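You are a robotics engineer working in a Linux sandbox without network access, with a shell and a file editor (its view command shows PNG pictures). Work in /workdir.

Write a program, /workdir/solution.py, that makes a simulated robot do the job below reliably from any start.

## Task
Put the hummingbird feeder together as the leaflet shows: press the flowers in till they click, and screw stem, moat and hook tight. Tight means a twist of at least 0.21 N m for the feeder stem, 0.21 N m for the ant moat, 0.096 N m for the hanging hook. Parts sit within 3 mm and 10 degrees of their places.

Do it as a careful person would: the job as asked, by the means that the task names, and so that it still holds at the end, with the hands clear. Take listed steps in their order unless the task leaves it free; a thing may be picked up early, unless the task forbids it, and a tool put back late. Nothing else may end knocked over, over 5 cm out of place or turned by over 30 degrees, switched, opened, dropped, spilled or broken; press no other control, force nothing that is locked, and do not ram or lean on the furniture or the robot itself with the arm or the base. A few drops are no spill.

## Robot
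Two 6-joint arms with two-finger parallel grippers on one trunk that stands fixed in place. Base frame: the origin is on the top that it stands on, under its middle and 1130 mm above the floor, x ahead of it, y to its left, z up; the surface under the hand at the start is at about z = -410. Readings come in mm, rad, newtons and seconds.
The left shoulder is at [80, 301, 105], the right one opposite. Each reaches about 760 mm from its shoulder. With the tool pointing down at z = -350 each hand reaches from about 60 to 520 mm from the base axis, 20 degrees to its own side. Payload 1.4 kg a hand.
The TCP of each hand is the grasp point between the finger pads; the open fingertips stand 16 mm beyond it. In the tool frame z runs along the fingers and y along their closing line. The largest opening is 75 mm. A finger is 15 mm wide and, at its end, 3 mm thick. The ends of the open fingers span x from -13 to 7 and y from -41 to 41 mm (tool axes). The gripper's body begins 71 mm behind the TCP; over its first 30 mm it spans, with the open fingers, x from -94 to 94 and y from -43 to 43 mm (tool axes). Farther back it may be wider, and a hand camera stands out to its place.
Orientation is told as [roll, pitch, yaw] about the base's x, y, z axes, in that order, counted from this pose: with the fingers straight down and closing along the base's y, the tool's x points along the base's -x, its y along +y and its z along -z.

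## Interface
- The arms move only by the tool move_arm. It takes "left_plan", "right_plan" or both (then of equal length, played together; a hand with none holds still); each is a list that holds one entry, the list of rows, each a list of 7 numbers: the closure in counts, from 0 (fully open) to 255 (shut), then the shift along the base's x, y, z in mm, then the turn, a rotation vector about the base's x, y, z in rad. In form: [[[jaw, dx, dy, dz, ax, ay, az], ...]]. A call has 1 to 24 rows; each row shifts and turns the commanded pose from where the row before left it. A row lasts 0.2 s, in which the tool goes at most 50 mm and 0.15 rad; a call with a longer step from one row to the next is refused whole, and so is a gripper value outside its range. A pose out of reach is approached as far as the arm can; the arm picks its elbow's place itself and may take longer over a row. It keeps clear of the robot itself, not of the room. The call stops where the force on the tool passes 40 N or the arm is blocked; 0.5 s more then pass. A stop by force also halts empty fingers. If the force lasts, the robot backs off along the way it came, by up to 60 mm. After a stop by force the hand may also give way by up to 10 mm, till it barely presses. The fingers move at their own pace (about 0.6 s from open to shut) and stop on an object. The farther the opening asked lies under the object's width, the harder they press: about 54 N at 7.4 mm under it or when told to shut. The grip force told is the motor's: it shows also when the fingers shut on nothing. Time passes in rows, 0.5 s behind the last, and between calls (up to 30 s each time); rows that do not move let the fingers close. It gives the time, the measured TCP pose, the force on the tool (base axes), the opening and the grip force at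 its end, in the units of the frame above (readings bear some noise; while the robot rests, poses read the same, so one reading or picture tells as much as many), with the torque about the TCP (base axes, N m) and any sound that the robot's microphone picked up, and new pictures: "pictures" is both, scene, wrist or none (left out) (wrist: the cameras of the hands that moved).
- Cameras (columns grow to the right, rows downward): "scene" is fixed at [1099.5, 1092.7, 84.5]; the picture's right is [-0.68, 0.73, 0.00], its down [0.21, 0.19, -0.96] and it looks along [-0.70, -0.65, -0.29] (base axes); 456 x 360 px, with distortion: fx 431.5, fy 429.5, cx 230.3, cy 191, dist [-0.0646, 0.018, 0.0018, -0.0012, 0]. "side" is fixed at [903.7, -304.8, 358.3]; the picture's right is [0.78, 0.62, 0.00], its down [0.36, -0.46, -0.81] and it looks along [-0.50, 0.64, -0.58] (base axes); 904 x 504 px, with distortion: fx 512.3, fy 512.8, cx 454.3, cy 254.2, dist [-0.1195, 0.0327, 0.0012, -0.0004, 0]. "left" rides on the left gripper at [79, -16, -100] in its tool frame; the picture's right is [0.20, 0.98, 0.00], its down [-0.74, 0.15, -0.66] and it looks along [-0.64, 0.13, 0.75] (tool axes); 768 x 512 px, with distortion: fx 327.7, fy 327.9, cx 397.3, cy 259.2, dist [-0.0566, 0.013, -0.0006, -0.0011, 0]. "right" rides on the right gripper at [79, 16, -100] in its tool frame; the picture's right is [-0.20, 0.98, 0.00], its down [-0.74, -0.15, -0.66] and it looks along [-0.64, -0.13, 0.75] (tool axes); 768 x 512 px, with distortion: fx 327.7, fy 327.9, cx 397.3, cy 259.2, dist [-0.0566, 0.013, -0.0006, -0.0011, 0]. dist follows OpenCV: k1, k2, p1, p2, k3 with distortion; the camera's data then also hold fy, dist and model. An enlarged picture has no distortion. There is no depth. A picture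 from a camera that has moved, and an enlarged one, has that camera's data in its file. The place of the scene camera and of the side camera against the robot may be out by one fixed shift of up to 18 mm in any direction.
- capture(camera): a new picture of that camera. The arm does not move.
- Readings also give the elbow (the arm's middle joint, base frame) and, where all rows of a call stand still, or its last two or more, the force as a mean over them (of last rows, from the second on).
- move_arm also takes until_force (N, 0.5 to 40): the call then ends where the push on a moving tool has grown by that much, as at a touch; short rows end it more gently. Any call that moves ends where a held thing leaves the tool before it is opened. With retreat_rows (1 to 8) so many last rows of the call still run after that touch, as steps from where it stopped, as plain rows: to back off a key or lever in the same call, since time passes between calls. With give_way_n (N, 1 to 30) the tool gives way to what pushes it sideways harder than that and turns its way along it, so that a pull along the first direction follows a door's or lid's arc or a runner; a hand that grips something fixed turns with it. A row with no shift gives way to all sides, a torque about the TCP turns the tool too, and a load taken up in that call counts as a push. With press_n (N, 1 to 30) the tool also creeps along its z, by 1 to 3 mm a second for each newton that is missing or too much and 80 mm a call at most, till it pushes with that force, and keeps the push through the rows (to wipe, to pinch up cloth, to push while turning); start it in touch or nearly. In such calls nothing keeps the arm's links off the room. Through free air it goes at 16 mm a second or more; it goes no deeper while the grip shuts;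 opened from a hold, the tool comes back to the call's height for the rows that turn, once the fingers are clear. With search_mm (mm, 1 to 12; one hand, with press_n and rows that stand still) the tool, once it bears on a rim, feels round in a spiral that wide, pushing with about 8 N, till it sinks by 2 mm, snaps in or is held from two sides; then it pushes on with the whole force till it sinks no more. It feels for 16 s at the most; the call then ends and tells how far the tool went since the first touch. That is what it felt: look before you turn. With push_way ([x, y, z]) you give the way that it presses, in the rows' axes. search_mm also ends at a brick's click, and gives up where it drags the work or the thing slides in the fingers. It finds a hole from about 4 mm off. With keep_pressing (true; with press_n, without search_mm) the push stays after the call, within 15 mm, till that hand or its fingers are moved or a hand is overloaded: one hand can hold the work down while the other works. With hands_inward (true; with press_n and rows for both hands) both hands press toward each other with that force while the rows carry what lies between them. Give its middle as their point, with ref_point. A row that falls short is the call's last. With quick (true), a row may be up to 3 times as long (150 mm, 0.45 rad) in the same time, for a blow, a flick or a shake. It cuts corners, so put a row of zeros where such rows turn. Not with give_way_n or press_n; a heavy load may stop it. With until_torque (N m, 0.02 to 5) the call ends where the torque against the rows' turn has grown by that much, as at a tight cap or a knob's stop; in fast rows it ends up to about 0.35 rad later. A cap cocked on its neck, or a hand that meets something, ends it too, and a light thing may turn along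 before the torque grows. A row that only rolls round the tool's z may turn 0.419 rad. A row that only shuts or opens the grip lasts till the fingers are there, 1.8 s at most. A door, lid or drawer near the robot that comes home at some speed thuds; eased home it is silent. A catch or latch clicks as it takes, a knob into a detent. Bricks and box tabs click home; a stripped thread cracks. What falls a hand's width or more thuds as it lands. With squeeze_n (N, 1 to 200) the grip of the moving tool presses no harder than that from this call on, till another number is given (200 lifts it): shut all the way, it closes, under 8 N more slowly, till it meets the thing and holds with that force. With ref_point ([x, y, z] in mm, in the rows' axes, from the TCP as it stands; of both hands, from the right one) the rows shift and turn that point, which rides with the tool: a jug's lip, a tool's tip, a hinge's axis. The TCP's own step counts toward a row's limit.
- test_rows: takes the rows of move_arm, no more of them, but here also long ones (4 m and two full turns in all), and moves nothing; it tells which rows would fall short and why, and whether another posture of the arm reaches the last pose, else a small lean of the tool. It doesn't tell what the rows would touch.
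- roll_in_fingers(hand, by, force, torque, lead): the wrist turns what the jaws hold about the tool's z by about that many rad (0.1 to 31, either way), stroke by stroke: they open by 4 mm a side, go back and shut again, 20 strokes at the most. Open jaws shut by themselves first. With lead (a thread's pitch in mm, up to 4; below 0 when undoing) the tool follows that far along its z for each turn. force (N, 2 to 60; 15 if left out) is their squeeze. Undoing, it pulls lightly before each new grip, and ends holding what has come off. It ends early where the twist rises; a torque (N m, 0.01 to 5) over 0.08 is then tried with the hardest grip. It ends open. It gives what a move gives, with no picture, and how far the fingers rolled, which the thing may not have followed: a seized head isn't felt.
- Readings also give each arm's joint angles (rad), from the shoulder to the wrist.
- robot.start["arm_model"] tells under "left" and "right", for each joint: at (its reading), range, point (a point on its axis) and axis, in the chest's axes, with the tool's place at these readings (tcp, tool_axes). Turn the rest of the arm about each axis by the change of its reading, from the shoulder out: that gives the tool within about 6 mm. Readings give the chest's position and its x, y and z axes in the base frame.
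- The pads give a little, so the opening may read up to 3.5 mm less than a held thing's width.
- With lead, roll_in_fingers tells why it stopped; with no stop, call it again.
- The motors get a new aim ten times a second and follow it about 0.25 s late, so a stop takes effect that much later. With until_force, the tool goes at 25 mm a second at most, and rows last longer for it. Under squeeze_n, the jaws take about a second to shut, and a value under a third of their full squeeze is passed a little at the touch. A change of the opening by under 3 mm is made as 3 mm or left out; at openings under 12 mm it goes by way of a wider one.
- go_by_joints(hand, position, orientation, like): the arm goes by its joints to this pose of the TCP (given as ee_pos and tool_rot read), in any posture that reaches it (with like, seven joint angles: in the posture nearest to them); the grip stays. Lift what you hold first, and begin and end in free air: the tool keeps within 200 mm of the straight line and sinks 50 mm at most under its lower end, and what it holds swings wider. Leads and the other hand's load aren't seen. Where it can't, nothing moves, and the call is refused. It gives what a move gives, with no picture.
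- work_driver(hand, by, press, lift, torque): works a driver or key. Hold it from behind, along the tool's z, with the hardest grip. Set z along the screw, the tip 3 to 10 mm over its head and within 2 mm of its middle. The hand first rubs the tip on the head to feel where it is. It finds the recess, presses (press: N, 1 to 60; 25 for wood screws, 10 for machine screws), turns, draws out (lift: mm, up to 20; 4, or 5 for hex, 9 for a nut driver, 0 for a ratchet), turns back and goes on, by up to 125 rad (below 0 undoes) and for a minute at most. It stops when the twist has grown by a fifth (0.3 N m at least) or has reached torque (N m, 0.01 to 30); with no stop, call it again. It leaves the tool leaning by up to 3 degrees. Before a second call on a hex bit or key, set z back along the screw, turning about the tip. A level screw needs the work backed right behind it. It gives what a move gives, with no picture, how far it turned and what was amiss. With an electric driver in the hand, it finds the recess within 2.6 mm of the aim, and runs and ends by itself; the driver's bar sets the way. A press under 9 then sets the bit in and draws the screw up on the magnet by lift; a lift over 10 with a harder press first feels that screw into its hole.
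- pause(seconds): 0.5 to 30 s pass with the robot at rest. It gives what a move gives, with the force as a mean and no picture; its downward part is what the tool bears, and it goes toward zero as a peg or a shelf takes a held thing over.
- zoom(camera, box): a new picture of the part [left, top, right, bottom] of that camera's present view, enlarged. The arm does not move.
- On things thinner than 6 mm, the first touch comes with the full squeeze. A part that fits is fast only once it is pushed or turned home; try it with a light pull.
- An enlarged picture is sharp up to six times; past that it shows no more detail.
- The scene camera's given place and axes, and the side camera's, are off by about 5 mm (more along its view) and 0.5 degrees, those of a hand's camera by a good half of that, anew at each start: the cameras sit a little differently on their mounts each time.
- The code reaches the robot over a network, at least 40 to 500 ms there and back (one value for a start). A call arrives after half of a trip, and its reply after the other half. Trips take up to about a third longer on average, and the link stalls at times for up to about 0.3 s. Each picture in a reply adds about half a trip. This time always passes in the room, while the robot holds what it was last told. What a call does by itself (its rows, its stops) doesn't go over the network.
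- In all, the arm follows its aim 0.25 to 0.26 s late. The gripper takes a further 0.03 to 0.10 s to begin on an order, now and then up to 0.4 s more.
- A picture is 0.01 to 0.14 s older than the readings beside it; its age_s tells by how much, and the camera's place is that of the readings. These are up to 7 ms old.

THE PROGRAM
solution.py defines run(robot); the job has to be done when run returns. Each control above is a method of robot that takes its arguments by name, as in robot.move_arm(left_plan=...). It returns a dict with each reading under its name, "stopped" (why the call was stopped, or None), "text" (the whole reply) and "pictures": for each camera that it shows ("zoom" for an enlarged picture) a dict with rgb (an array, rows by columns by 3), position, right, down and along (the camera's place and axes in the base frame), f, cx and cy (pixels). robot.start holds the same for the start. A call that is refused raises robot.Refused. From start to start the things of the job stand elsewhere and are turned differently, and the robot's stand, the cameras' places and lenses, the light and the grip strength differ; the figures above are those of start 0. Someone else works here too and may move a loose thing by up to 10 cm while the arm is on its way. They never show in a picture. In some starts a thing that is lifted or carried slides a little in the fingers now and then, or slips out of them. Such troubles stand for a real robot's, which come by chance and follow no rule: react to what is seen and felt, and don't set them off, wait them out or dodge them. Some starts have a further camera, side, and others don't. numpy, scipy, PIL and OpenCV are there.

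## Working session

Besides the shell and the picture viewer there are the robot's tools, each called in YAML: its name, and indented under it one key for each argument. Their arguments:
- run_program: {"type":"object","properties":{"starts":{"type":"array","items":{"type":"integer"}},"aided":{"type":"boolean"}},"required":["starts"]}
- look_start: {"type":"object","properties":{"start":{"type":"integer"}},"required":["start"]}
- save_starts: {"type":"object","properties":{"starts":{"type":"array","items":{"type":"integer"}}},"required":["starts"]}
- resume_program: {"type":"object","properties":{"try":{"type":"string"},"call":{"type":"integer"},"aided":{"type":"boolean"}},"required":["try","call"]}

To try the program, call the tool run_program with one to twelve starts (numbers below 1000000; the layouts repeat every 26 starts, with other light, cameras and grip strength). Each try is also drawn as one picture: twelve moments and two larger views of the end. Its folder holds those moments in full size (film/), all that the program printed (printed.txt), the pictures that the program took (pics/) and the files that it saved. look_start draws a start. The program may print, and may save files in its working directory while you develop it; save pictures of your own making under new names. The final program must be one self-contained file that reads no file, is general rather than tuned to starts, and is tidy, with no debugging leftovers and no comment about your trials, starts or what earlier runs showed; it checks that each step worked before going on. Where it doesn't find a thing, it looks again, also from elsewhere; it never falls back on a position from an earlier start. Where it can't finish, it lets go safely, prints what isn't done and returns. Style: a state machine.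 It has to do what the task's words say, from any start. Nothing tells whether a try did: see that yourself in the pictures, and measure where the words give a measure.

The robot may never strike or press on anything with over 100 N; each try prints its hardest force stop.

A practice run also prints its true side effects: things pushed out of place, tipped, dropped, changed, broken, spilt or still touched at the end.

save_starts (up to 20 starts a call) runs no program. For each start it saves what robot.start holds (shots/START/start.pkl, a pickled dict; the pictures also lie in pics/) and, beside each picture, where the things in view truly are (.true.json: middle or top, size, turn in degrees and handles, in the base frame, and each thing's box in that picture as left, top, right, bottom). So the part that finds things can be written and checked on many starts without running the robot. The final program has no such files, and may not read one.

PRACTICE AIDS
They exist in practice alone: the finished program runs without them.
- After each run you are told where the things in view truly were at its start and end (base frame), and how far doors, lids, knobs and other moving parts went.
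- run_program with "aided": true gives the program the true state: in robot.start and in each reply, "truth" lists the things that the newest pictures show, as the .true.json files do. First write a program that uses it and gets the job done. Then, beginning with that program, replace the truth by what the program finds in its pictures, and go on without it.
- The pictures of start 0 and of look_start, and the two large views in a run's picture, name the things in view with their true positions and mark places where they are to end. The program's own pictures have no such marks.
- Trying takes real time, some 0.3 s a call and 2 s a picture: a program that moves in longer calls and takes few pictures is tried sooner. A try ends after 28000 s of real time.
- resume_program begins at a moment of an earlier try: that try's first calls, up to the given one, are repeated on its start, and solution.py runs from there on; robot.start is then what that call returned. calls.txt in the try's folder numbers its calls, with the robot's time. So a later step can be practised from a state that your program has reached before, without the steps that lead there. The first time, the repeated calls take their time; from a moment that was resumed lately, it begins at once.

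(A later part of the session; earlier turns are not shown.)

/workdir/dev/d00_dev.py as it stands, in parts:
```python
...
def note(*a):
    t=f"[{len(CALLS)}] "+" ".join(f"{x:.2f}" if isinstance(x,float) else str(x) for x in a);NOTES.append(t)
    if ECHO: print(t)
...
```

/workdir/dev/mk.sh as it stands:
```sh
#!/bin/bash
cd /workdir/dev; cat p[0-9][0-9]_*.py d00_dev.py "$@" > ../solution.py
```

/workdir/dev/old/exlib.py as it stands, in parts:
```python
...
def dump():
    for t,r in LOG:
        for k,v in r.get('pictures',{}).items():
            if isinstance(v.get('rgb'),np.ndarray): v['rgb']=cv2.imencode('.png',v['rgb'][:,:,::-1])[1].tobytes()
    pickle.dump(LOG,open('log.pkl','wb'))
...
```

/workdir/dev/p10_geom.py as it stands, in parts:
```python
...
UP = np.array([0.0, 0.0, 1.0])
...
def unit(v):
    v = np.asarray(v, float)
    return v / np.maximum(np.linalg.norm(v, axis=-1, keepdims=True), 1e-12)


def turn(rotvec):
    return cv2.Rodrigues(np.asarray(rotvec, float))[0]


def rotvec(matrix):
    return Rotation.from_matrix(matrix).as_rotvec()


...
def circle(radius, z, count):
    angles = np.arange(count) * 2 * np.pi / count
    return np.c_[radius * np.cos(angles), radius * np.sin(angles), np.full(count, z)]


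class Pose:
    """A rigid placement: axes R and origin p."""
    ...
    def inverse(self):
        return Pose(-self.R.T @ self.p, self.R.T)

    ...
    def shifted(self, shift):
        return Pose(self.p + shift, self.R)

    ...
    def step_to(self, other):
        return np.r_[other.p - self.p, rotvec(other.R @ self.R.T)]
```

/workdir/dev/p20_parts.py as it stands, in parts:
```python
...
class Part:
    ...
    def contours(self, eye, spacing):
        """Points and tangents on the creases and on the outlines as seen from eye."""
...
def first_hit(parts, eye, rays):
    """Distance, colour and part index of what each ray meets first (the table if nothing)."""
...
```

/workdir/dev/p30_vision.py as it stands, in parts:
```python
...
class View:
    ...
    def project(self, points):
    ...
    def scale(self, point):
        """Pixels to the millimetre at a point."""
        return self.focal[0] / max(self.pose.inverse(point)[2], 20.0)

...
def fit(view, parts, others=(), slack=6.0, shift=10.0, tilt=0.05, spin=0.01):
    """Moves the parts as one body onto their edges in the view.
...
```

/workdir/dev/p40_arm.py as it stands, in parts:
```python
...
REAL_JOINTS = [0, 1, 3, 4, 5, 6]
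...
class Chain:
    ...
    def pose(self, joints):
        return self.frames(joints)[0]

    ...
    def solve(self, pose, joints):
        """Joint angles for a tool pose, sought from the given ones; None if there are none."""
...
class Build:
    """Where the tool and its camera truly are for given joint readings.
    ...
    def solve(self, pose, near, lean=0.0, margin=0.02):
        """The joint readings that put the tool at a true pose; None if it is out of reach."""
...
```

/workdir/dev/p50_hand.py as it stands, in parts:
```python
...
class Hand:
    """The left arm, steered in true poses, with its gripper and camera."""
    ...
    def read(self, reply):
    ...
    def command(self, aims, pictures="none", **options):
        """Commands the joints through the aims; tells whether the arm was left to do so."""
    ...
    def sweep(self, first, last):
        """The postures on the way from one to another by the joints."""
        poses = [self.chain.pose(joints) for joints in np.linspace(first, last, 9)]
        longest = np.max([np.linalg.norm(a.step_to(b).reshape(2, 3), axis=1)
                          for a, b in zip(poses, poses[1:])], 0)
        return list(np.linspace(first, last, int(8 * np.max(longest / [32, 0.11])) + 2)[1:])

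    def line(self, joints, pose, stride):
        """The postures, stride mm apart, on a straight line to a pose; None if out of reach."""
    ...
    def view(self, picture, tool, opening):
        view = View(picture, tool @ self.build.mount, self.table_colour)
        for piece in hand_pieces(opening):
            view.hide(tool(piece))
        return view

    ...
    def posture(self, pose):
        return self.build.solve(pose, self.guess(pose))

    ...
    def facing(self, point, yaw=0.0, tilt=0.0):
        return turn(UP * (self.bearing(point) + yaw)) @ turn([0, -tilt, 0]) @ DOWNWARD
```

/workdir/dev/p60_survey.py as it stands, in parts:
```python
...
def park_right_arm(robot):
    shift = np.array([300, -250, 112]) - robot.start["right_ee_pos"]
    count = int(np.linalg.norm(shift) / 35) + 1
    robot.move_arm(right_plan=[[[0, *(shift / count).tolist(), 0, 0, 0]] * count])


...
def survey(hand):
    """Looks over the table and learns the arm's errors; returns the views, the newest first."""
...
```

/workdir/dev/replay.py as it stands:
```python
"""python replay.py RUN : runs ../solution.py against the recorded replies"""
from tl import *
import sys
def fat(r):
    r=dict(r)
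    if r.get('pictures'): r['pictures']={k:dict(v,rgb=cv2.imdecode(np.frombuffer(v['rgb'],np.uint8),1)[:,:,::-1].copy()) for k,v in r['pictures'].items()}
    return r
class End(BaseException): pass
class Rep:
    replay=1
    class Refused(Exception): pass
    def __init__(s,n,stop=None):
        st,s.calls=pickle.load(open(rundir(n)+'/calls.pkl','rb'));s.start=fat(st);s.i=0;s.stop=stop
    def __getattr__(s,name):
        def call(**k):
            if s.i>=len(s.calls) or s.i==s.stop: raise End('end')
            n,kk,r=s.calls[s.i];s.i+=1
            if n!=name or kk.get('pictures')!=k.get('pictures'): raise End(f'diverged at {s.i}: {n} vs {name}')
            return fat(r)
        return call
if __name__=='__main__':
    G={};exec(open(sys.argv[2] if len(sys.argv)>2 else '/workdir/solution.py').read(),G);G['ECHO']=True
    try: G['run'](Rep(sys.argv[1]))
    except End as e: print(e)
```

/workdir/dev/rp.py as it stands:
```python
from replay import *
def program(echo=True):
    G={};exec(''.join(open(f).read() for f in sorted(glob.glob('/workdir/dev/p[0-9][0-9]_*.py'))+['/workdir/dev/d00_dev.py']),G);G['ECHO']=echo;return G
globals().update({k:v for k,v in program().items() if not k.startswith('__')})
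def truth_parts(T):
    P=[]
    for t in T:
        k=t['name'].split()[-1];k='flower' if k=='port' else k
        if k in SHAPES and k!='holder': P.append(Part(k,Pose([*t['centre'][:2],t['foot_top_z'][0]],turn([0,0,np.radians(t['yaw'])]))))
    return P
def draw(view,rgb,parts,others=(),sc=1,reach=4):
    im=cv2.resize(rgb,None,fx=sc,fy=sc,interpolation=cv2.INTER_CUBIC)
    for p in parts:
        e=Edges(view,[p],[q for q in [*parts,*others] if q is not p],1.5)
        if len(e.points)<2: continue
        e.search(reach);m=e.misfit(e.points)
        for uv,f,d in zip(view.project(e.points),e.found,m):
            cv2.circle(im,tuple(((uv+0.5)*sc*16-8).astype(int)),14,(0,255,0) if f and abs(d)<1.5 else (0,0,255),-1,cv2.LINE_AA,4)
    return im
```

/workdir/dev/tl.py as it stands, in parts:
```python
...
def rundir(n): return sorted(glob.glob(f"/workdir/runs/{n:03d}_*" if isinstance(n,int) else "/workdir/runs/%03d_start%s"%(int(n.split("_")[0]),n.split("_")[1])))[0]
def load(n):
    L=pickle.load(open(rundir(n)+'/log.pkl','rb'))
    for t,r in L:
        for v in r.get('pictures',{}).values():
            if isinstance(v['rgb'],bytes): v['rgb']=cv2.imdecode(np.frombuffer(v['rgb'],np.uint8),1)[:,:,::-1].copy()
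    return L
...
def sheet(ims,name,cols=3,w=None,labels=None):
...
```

```bash
cd /workdir/dev; cat > pics.py <<'E'
"""python pics.py RUN cols width call[:x0,y0,x1,y1] ... : sheet of the pictures of these calls (1-based); without calls lists them"""
from replay import *
r=Rep(sys.argv[1])
if len(sys.argv)<3: print([(i+1,list(c[2]['pictures'])[0][0]) for i,c in enumerate(r.calls) if c[2].get('pictures')]);sys.exit()
ims=[];L=[]
for a in sys.argv[4:]:
    n,*b=a.split(':');im=list(fat(r.calls[int(n)-1][2])['pictures'].values())[0]['rgb']
    if b: x0,y0,x1,y1=map(int,b[0].split(','));im=im[y0:y1,x0:x1]
    ims.append(im);L.append(n)
sheet(ims,'s1',int(sys.argv[2]),int(sys.argv[3]),L)
E
python pics.py 13_0; python pics.py 13_0 3 512 80 91 95 118 127 135 153 163 173
```

```text
[(3, 'l'), (5, 'z'), (7, 'z'), (9, 'z'), (11, 'l'), (13, 'l'), (16, 'l'), (18, 'l'), (20, 'l'), (22, 'l'), (24, 'l'), (26, 'l'), (28, 'l'), (30, 'l'), (32, 'z'), (34, 'z'), (36, 'z'), (38, 'l'), (40, 'l'), (42, 'l'), (44, 'l'), (46, 'l'), (49, 'l'), (50, 'l'), (54, 'l'), (55, 'l'), (56, 'l'), (63, 'l'), (66, 'l'), (77, 'l'), (79, 'l'), (80, 'l'), (90, 'l'), (91, 'l'), (92, 'l'), (95, 'l'), (102, 'l'), (118, 'l'), (120, 'l'), (121, 'l'), (126, 'l'), (127, 'l'), (128, 'l'), (135, 'l'), (140, 'l'), (152, 'l'), (153, 'z'), (155, 'l'), (156, 'l'), (161, 'l'), (162, 'l'), (163, 'z'), (164, 'l'), (165, 'z'), (168, 'l'), (169, 'z'), (172, 'l'), (173, 'z'), (189, 'l')]
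```

View /workdir/pics/s1.png

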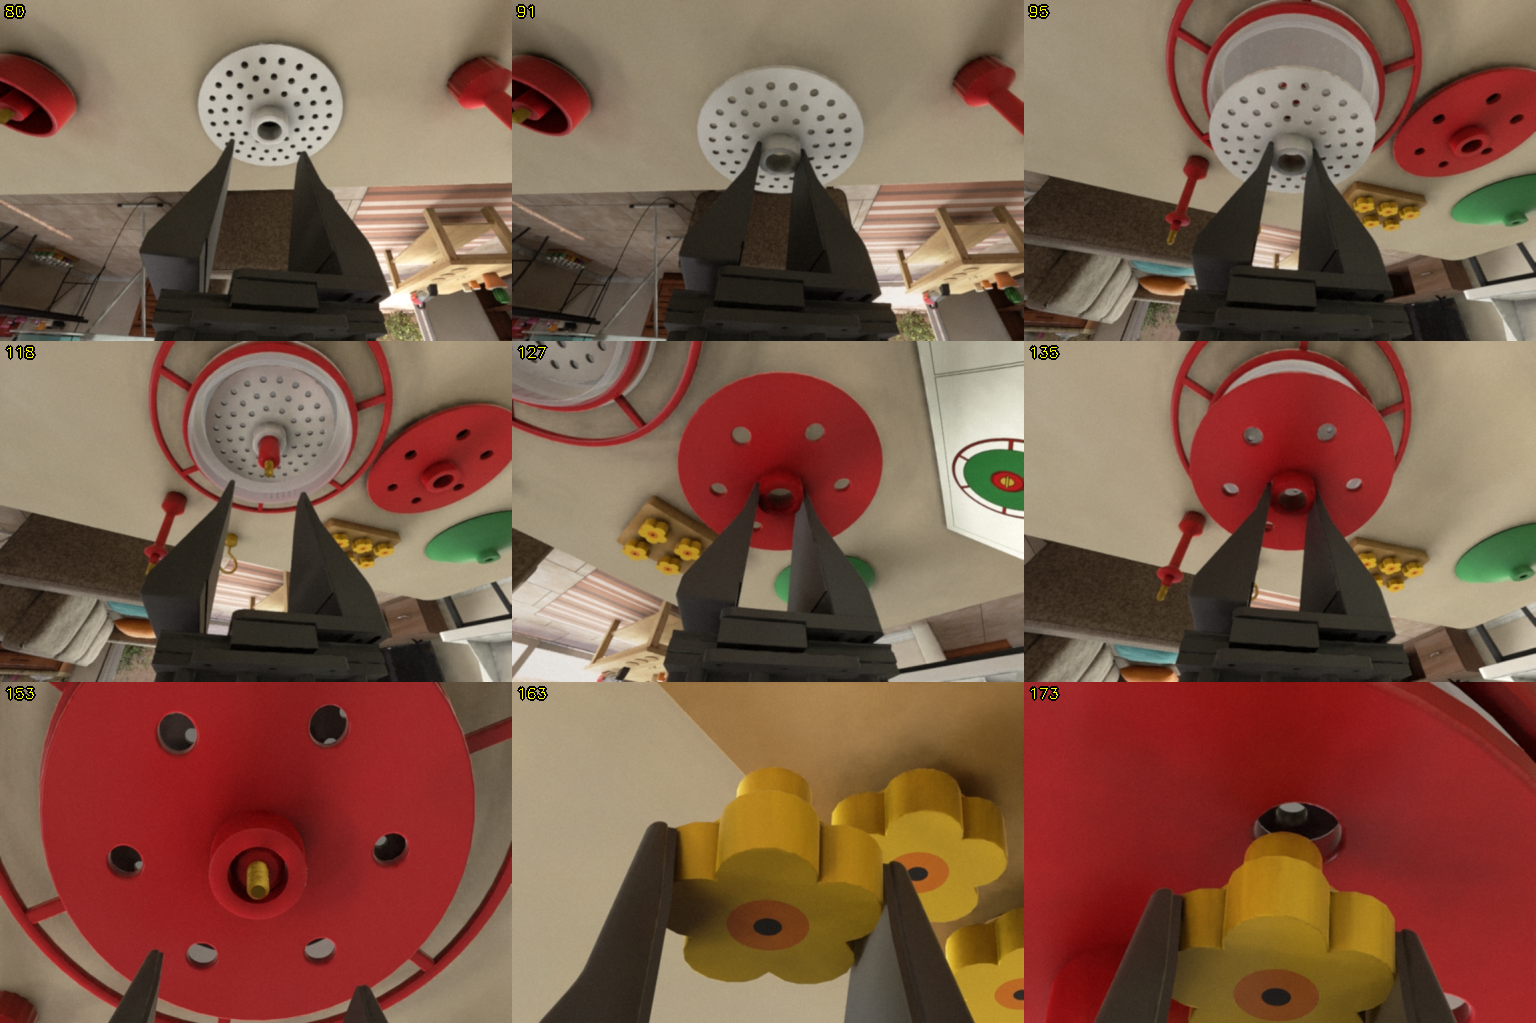

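```bash
cd /workdir/dev; cat > ex7.py <<'E'
@spied
def run(robot):
    park_right_arm(robot);H=Hand(robot)
    for pt,tilt in (([300,200,-270],0.25),([470,200,-270],0.1)):
        pt=np.array(pt,float);q=H.posture(Pose(pt,H.facing(pt,0,tilt)));H.command(H.sweep(H.aim,q))
        note('stairs',q)
        for k in [*range(0,20),*range(20,-20,-1),*range(-20,10)]:
            H.command([q+0.002*k*np.array([1,1,-1,1,1,1])]);note('s',k,(H.aim-q)*1000,(H.joints-q)*1000)
        P=Pose(pt,H.facing(pt,0,tilt))
        for stride in (1,2,4):
            for rep in range(4):
                for h in (12,0):
                    path=H.line(H.aim,P.shifted(UP*h),stride) if 0 else [H.build.solve(P.shifted(UP*z),q) for z in np.linspace(12-h,h,int(12/stride)+1)[1:]]
                    H.command(path);note('v',stride,h,P.shifted(UP*h).step_to(H.pose)[:3],(H.aim-H.joints)*1000)
        for rep in range(6):
            H.command([q+np.random.randn(6)*0.02]*2)
            H.command([q+a*np.array([1,1.6,-1.2,2,1,1])/1000 for a in (20,-18,16,-14,12,-10,8,-6,4,-2,0)]);note('dither',(H.aim-H.joints)*1000)
E
./mk.sh ex7.py
```

```text
(no output)
```

run_program:
  starts: [0,57]
  aided: true

```text
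start 0: the program ran to its end; ended at 317 s after 255 calls; force stops 0; side effects: none; picture: runs/014_start0/film.png
truly, at the start (base frame, mm): nectar dish middle [343.0, 367.0, -379.0], turned 89.0 degrees; perch ring middle [258.0, 118.0, -404.0], turned 116.0 degrees; insect guard middle [495.0, 176.0, -402.0], turned 92.0 degrees; feeder cover middle [308.0, 529.0, -398.0], turned 86.0 degrees; sun shade middle [368.0, 720.0, -393.0], turned 60.0 degrees; flower port middle [476.0, 516.0, -394.0], turned 97.0 degrees; flower port middle [471.0, 552.0, -394.0], turned 97.0 degrees; flower port middle [466.0, 587.0, -394.0], turned 97.0 degrees; flower port middle [436.0, 511.0, -394.0], turned 97.0 degrees; flower port middle [431.0, 546.0, -394.0], turned 97.0 degrees; flower port middle [427.0, 582.0, -394.0], turned 97.0 degrees; feeder stem middle [470.0, 305.0, -361.0], turned 86.0 degrees; ant moat middle [458.0, 17.0, -390.0], turned 87.0 degrees; hanging hook middle [521.0, 389.0, -381.0], turned 82.0 degrees
truly, at the end (base frame, mm): nectar dish middle [343.0, 367.0, -379.0], turned 89.0 degrees; perch ring middle [258.0, 118.0, -404.0], turned 116.0 degrees; insect guard middle [495.0, 176.0, -402.0], turned 92.0 degrees; feeder cover middle [308.0, 529.0, -398.0], turned 86.0 degrees; sun shade middle [368.0, 720.0, -393.0], turned 60.0 degrees; flower port middle [476.0, 516.0, -394.0], turned 97.0 degrees; flower port middle [471.0, 552.0, -394.0], turned 97.0 degrees; flower port middle [466.0, 587.0, -394.0], turned 97.0 degrees; flower port middle [436.0, 511.0, -394.0], turned 97.0 degrees; flower port middle [431.0, 546.0, -394.0], turned 97.0 degrees; flower port middle [427.0, 582.0, -394.0], turned 97.0 degrees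; feeder stem middle [470.0, 305.0, -361.0], turned 86.0 degrees; ant moat middle [458.0, 17.0, -390.0], turned 87.0 degrees; hanging hook middle [521.0, 389.0, -381.0], turned 82.0 degrees; flower holder middle [451.0, 549.0, -403.0], turned 97.0 degrees

start 57: the program ran to its end; ended at 288 s after 255 calls; force stops 0; side effects: none; picture: runs/014_start57/film.png
truly, at the start (base frame, mm): nectar dish middle [345.0, 305.0, -379.0], turned 104.0 degrees; perch ring middle [290.0, 47.0, -404.0], turned 107.0 degrees; insect guard middle [492.0, 154.0, -402.0], turned 87.0 degrees; feeder cover middle [294.0, 485.0, -398.0], turned 90.0 degrees; sun shade middle [355.0, 690.0, -393.0], turned 112.0 degrees; flower port middle [499.0, 469.0, -394.0], turned 115.0 degrees; flower port middle [483.0, 501.0, -394.0], turned 115.0 degrees; flower port middle [468.0, 534.0, -394.0], turned 115.0 degrees; flower port middle [462.0, 452.0, -394.0], turned 115.0 degrees; flower port middle [447.0, 484.0, -394.0], turned 115.0 degrees; flower port middle [432.0, 517.0, -394.0], turned 115.0 degrees; feeder stem middle [498.0, 262.0, -361.0], turned 61.0 degrees; ant moat middle [520.0, 45.0, -390.0], turned 95.0 degrees; hanging hook middle [502.0, 327.0, -381.0], turned 129.0 degrees
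truly, at the end (base frame, mm): nectar dish middle [345.0, 305.0, -379.0], turned 104.0 degrees; perch ring middle [290.0, 47.0, -404.0], turned 107.0 degrees; insect guard middle [492.0, 154.0, -402.0], turned 87.0 degrees; feeder cover middle [294.0, 485.0, -398.0], turned 90.0 degrees; sun shade middle [355.0, 690.0, -393.0], turned 112.0 degrees; flower port middle [499.0, 469.0, -394.0], turned 115.0 degrees; flower port middle [483.0, 501.0, -394.0], turned 115.0 degrees; flower port middle [468.0, 534.0, -394.0], turned 115.0 degrees; flower port middle [462.0, 452.0, -394.0], turned 115.0 degrees; flower port middle [447.0, 484.0, -394.0], turned 115.0 degrees; flower port middle [432.0, 517.0, -394.0], turned 115.0 degrees; feeder stem middle [498.0, 262.0, -361.0], turned 61.0 degrees; ant moat middle [520.0, 45.0, -390.0], turned 95.0 degrees; hanging hook middle [502.0, 327.0, -381.0], turned 129.0 degrees; flower holder middle [465.0, 493.0, -403.0], turned 115.0 degrees; leaflet middle [77.0, 415.0, -277.0], turned 99.0 degrees
```

```bash
cd /workdir/dev; cat > an23.py <<'E'
import re,numpy as np,cv2,sys
np.set_printoptions(precision=1,suppress=True,linewidth=200)
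im=np.full((4*250,6*250,3),255,np.uint8);row=-1
for run in ('014_start0','014_start57'):
    S=[];V={};D=[]
    for l in open(f'/workdir/runs/{run}/notes.txt').read().splitlines()+['[0] stairs']:
        w=l.split()[1];n=np.array([float(x) for x in re.findall(r'-?\d+\.?\d*',l)[1:]])
        if w=='stairs':
            if S:
                row+=1;S=np.array(S)
                for j in range(6):
                    cv2.line(im,(j*250,row*250+125),(j*250+250,row*250+125),(200,200,200))
                    for g in (-10,10): cv2.line(im,(j*250,row*250+125+g*5),(j*250+250,row*250+125+g*5),(230,230,230))
                    p=np.c_[j*250+5+np.arange(len(S))*2.65,row*250+125-5*(S[:,1+j]-S[:,7+j])].astype(np.int32);cv2.polylines(im,[p],False,(200,0,0),1,cv2.LINE_AA)
                for k,v in V.items(): v=np.array(v);print(k,'err',v[:,:3].mean(0),'sd',v[:,:3].std(0),'lag',v[:,3:].mean(0),'sd',v[:,3:].std(0))
                print('dither',np.mean(D,0),np.std(D,0))
            S=[];V={};D=[];print(l)
        if w=='s': S.append(n)
        if w=='v': V.setdefault((int(n[0]),int(n[1])),[]).append(n[2:])
        if w=='dither': D.append(n)
cv2.imwrite('/workdir/pics/s1.png',im)
E
python an23.py
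```

```text
[2] stairs [ 0.39  1.1   2.33 -0.54  1.57  0.  ]
(1, 12) err [-0.3 -0.2 -2.8] sd [0.4 0.2 0.3] lag [ -0.6 -12.6   7.    3.7  -2.4  -1. ] sd [0.6 1.4 0.7 1.3 0.2 0.7]
(1, 0) err [-0.8 -0.   2.4] sd [0.3 0.1 0.2] lag [ -0.8  10.7  -3.8 -11.4  -2.5  -1.9] sd [0.7 0.8 1.  0.8 0.1 0.4]
(2, 12) err [-0.4 -0.  -3. ] sd [0.3 0.2 0.3] lag [  0.2 -13.3   6.    5.9  -2.3  -0.3] sd [0.4 1.1 1.4 0.1 0.1 0.6]
(2, 0) err [-0.9  0.1  2.5] sd [0.5 0.2 0.3] lag [ -0.9  11.2  -4.4 -11.7  -2.6  -1.5] sd [0.8 1.4 1.6 0.9 0.2 0.1]
(4, 12) err [-0.4  0.2 -2.9] sd [0.4 0.1 0.3] lag [  0.6 -13.    6.5   4.3  -2.5   0.4] sd [0.3 1.5 0.2 0.9 0.2 0.2]
(4, 0) err [-0.5  0.1  2.3] sd [0.2 0.2 0.2] lag [ -0.7  10.5  -3.  -11.7  -2.5  -0.8] sd [1.6 0.7 0.4 1.5 0.3 0.6]
dither [ 1.1 -1.7 -1.6  0.5  2.3  2.2] [1.9 1.4 1.  3.7 1.9 1.5]
[129] stairs [0.24 1.34 1.33 0.37 1.57 0.  ]
(1, 12) err [-2.8 -0.7 -6.3] sd [0.4 0.4 0.2] lag [ -0.9 -19.3   9.9   1.3  -0.4  -3.6] sd [0.7 0.9 1.3 0.6 0.3 0.8]
(1, 0) err [-0.3 -1.3  4.8] sd [0.5 0.4 0.3] lag [ -0.8  13.2  -5.  -10.7  -0.2  -3.8] sd [0.7 1.4 2.2 1.  0.4 0.7]
(2, 12) err [-3.1 -0.1 -7.1] sd [0.3 0.3 0.2] lag [  0.5 -21.8  11.4   0.3   0.1  -3.3] sd [0.6 0.9 1.8 0.9 0.1 0.2]
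(2, 0) err [-0.3 -0.7  4.6] sd [0.8 0.2 0.3] lag [  0.5  12.2  -4.2 -11.5   0.1  -3.4] sd [0.7 1.3 2.4 0.4 0.1 0.2]
(4, 12) err [-3.3  0.2 -7.2] sd [1.1 0.2 0.4] lag [  0.7 -21.6  10.4   0.6   0.7  -3.4] sd [0.8 1.6 3.9 1.3 0.5 0.2]
(4, 0) err [ 0.3 -0.7  4.9] sd [0.6 0.2 0.6] lag [  0.6  13.1  -4.  -10.7   0.7  -3.3] sd [1.3 1.6 1.1 0.9 0.7 0.2]
dither [ 1.2 -2.2 -1.1  0.5  3.2  1.5] [0.9 2.7 1.8 1.8 0.8 1. ]
[0] stairs
[2] stairs [ 0.4   1.1   2.33 -0.54  1.57  0.  ]
(1, 12) err [-0.8 -0.5 -3.3] sd [0.3 0.3 0.1] lag [ -0.4 -14.6   5.5   8.1  -0.1  -2.1] sd [0.7 0.7 1.5 2.5 0.1 0.2]
(1, 0) err [-0.5 -0.7  1.9] sd [0.2 0.2 0.3] lag [-1.3  8.5 -4.  -5.8 -0.2 -2.3] sd [0.5 1.5 0.4 2.1 0.2 0.1]
(2, 12) err [-1.  -0.3 -2.7] sd [0.3 0.2 0.6] lag [ -0.4 -11.9   2.6   9.1  -0.1  -2.1] sd [0.7 2.7 1.7 1.8 0.1 0.2]
(2, 0) err [-0.3 -0.6  2.2] sd [0.7 0.2 0.4] lag [-0.3  9.7 -3.8 -7.1 -0.1 -1.9] sd [1.5 1.8 1.4 1.5 0.1 0.2]
(4, 12) err [-0.7 -0.2 -3.2] sd [0.2 0.2 0.7] lag [  0.1 -13.8   5.2   7.6  -0.1  -1.5] sd [0.6 3.  0.9 2.3 0.2 0.5]
(4, 0) err [-0.6 -0.3  2.1] sd [0.5 0.2 0.1] lag [ 0.2  9.5 -5.8 -4.1 -0.1 -1.4] sd [0.6 0.6 1.4 1.7 0.2 0.4]
dither [-0.  -1.2  1.4 -2.4  3.2  1.2] [1.2 1.8 1.  1.6 1.2 1.6]
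[129] stairs [0.24 1.34 1.32 0.37 1.57 0.  ]
(1, 12) err [-3.  -1.4 -6.6] sd [0.2 0.1 0.3] lag [ -3.3 -19.8   9.2   2.6  -1.6  -1.4] sd [0.1 1.  1.1 0.8 0.  0.1]
(1, 0) err [-0.  -2.1  4.6] sd [0.2 0.1 0.2] lag [-3.1 14.1 -7.8 -5.2 -2.  -1.4] sd [0.2 1.  1.4 0.3 0.1 0.1]
(2, 12) err [-2.1 -0.9 -6.3] sd [0.8 0.2 0.5] lag [ -1.8 -19.6  11.1   2.6  -1.7  -1.2] sd [0.4 0.9 2.4 0.8 0.2 0.2]
(2, 0) err [ 0.1 -1.4  4.4] sd [0.6 0.1 0.5] lag [-1.8 13.6 -8.2 -4.1 -1.8 -1.3] sd [0.5 2.2 3.3 1.4 0.1 0.2]
(4, 12) err [-3.2 -0.5 -7.1] sd [0.4 0.1 0.2] lag [ -1.5 -20.9   9.3   2.7  -1.5  -1.3] sd [0.4 0.9 2.2 1.9 0.2 0.2]
(4, 0) err [ 0.8 -1.5  5. ] sd [1.9 0.4 0.8] lag [-1.8 14.8 -7.6 -4.1 -1.9 -1.4] sd [0.7 1.3 4.4 1.3 0.1 0.1]
dither [ 0.6 -3.5  1.  -1.3  2.4  2.1] [0.3 1.4 0.7 1.6 1.4 1.1]
[0] stairs
```

View /workdir/pics/s1.png

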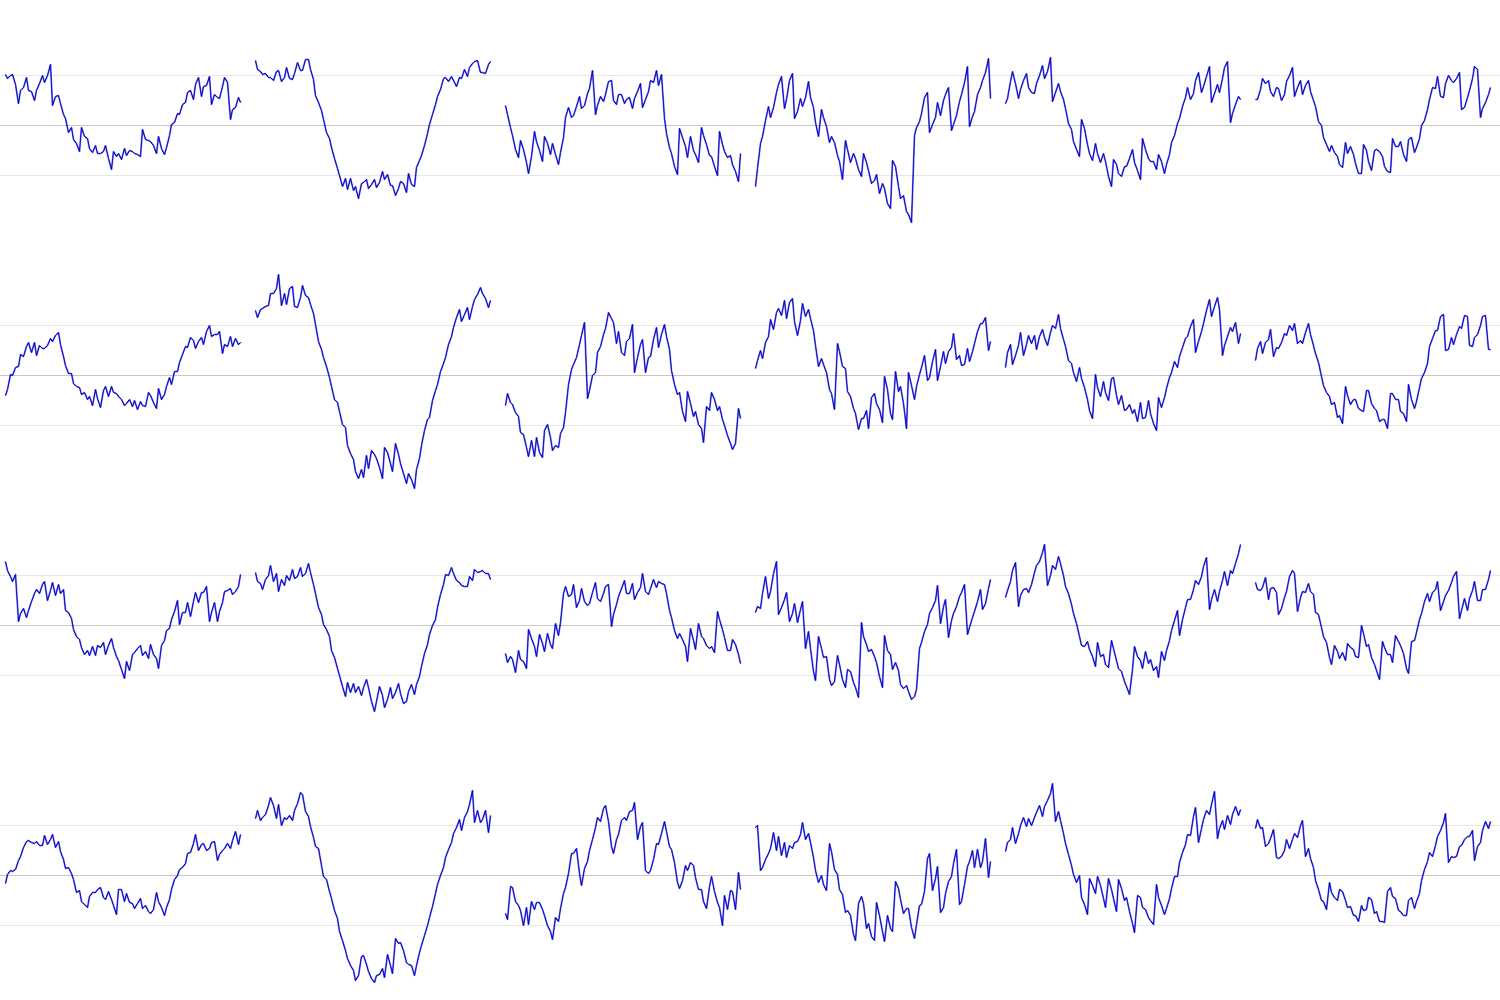

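```bash
cd /workdir; for r in 0 57; do grep -B1 -A5 -m1 ' v 1 12' runs/014_start$r/notes.txt | sed 's/  */ /g';  tail -n 31 runs/014_start$r/notes.txt | head -6| sed 's/  */ /g'; done
```

```text
[92] s 9 [ 17.6 18.16 -18. 17.79 17.44 17.34] [ 13.17 5.37 -12.38 12.58 12.38 9.78]
[93] v 1 12 [-0.87 0.04 -3.34] [ -0.05 -14.79 6.27 5.8 -2.47 -1.44]
[94] v 1 0 [-0.64 -0.18 2.3 ] [ -2.03 10.29 -2.85 -11.9 -2.71 -2.53]
[95] v 1 12 [-0.34 -0.27 -2.75] [ -1.64 -12.17 6.62 3.67 -2.61 -1.61]
[96] v 1 0 [-0.68 -0.08 2.6 ] [ -0.5 11.59 -3.68 -12.52 -2.4 -1.76]
[97] v 1 12 [-0.05 -0.33 -2.47] [ -0.38 -10.96 6.8 2.71 -2.37 -1.24]
[98] v 1 0 [-1.27 0.2 2.54] [ -0.21 11.27 -5.58 -10.85 -2.48 -1.98]
[219] s 9 [ 17.96 18.11 -18.05 17.81 17.5 17.52] [11.41 3.27 -9.36 11.2 9.23 12.5 ]
[220] v 1 12 [-2.67 -1.31 -6.05] [ -2.06 -18.16 8.85 2.32 -0.77 -5.01]
[221] v 1 0 [ 0.21 -1.93 4.22] [-1.89 11.03 -2.69 -9.03 -0.83 -4.94]
[222] v 1 12 [-2.19 -0.73 -6.3 ] [ -0.56 -19.94 11.86 1.02 -0.54 -3.22]
[223] v 1 0 [ 0.32 -1.35 4.99] [ -0.3 12.91 -2.99 -11.51 0.06 -3.46]
[224] v 1 12 [-3.2 -0.49 -6.73] [ -0.78 -20.38 10.03 0.62 -0.15 -3.31]
[92] s 9 [ 18. 18.01 -18.15 18.25 17.94 18.06] [ 7.93 8.85 -10.46 9.18 1.82 7.07]
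[93] v 1 12 [-0.43 -0.92 -3.19] [ -1.3 -13.82 7.95 4.23 -0.11 -2.45]
[94] v 1 0 [-0.38 -0.82 2.16] [-0.84 9.67 -4.05 -6.52 -0.23 -2.16]
[95] v 1 12 [-1.16 -0.43 -3.57] [ -0.82 -15.75 4.11 11.4 -0.34 -2.22]
[96] v 1 0 [-0.48 -0.8 2.18] [-2.13 9.86 -3.3 -8.78 -0.46 -2.53]
[97] v 1 12 [-0.67 -0.37 -3.3 ] [ 0.28 -14.45 5.57 8.26 -0.02 -1.93]
[98] v 1 0 [-0.33 -0.63 1.89] [-1.22 8.42 -4.09 -4.68 -0.05 -2.33]
[219] s 9 [ 18.08 18.25 -18.51 18.48 18.15 17.87] [ 10.04 6.44 -15.66 15.8 5.02 7.18]
[220] v 1 12 [-3.26 -1.52 -6.5 ] [ -3.48 -18.84 7.55 3.48 -1.58 -1.5 ]
[221] v 1 0 [ 0.09 -2.27 4.33] [-3.39 12.59 -6.04 -5.59 -1.89 -1.48]
[222] v 1 12 [-2.95 -1.48 -6.98] [ -3.25 -21.18 10.61 2.78 -1.65 -1.4 ]
[223] v 1 0 [ 0.22 -2.09 4.66] [-2.97 13.77 -6.97 -5.43 -2.02 -1.31]
[224] v 1 12 [-3.27 -1.27 -6.68] [ -3.17 -20.21 9.77 1.29 -1.67 -1.37]
```

```bash
cd /workdir/dev; cat >> rp.py <<'E'
def recorded(run):
    """hand (calibrated), parts, and for each call (1-based): (tool pose, view or None, rgb, truth, reply)"""
    import os
    r=Rep(run);park_right_arm(r);H=Hand(r);f=rundir(run)+'/cal.pkl'
    if os.path.exists(f):
        e,H.table_colour,P=pickle.load(open(f,'rb'));H.build=Build(H.chain,H.build.read_mount,e);parts=[Part(k,Pose(p)) for k,p in P]
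    else:
        views,parts=survey(H)[:2];pickle.dump((H.build.errors,H.table_colour,[(p.kind,p.pose.p) for p in parts]),open(f,'wb'))
    H.joints=np.array(r.start['left_joint angles'])[REAL_JOINTS];C={};T=None
    for i,(n,k,rep) in enumerate(r.calls):
        if 'left_joint angles' in rep and n!='zoom' and n!='capture': H.read(rep)
        T=rep.get('truth') or T
        C[i+1]=(H.pose,H.opening,rep,T)
    def get(i):
        tool,op,rep,T=C[i];pic=list(fat(rep)['pictures'].values())[0];return H.view(pic,tool,op),pic['rgb'],tool
    return H,{p.kind:p for p in parts},C,get
def outline(view,rgb,parts,others=(),sc=1,box=None):
    """all visible contours"""
    im=cv2.resize(rgb,None,fx=sc,fy=sc,interpolation=cv2.INTER_CUBIC);eye=view.pose.p
    for p in parts:
        pts=p.contours(eye,3/view.scale(p.middle)/sc*2)[0];t=first_hit([*parts,*others],eye,unit(pts-eye))[0];pts=pts[t>np.linalg.norm(pts-eye,axis=1)-0.8]
        for uv in view.project(pts): cv2.circle(im,tuple(((uv+0.5)*sc*16-8).astype(int)),10,(0,255,255),-1,cv2.LINE_AA,4)
    return im if box is None else im[box[1]*sc:box[3]*sc,box[0]*sc:box[2]*sc]
E
cat > an24.py <<'E'
from rp import *
H,P,C,get=recorded('13_0')
for t in C[46][3]: print(t['name'],t['size'])
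v,rgb,tool=get(163);print(rgb.shape,v.focal,v.centre)
fl=Part('flower',tool@Pose([2.64,0.09,31.8],(tool.inverse.R)));fl.pose=Pose(fl.pose.p,turn(UP*np.radians(18)))
f=fit(v,[fl],[],2,2,0.03,0.2);print(f.share,tool.inverse(fl.pose.p),np.degrees(rotvec(fl.pose.R)))
v2,rgb2,_=get(153);cv=Part('cover',Pose([342.5,365,-381],turn(UP*np.radians(-2.86))));f=fit(v2,[cv],[],3,3,0.02);print(f.share,cv.pose.p)
c=Part('cover',cv.pose);im2=outline(v2,rgb2,[cv])
for a in circle(40,10,6):
    for uv in v2.project(cv.pose(a+circle(5,0,16))): cv2.circle(im2,tuple((uv*16).astype(int)),10,(0,255,255),-1,cv2.LINE_AA,4)
sheet([outline(v,rgb,[fl]),im2],'s1',2,800)
E
python an24.py
```

```text
[0] survey [1, 2, 4, 4, 4, 6, 2, 3, 4, 4, 6, 5, 6, 5, 2] 12 1.10
[0] survey [1, 2, 4, 4, 4, 6, 2, 3, 4, 5, 6, 5, 6, 5, 2] 12 0.83
nectar dish [132.0, 132.0, 62.0]
perch ring [180.0, 180.0, 11.0]
insect guard [104.0, 104.0, 16.0]
feeder cover [128.0, 128.0, 24.0]
sun shade [138.0, 138.0, 34.0]
flower port [25.0, 25.0, 21.0]
flower port [25.0, 25.0, 21.0]
flower port [25.0, 25.0, 21.0]
flower port [25.0, 25.0, 21.0]
flower port [25.0, 25.0, 21.0]
flower port [25.0, 25.0, 21.0]
feeder stem [26.0, 26.0, 97.0]
ant moat [48.0, 48.0, 39.0]
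hanging hook [30.0, 20.0, 59.0]
flower holder [112.0, 76.0, 13.0]
leaflet [420.0, 193.0, 265.0]
(512, 768, 3) [1833.8 1833.8] [362.6 473.7]
0.9006622516556292 [ 3.39  0.13 30.46] [ 0.22 -0.45 25.12]
0.8857142857142857 [ 343.97  366.31 -380.94]
```

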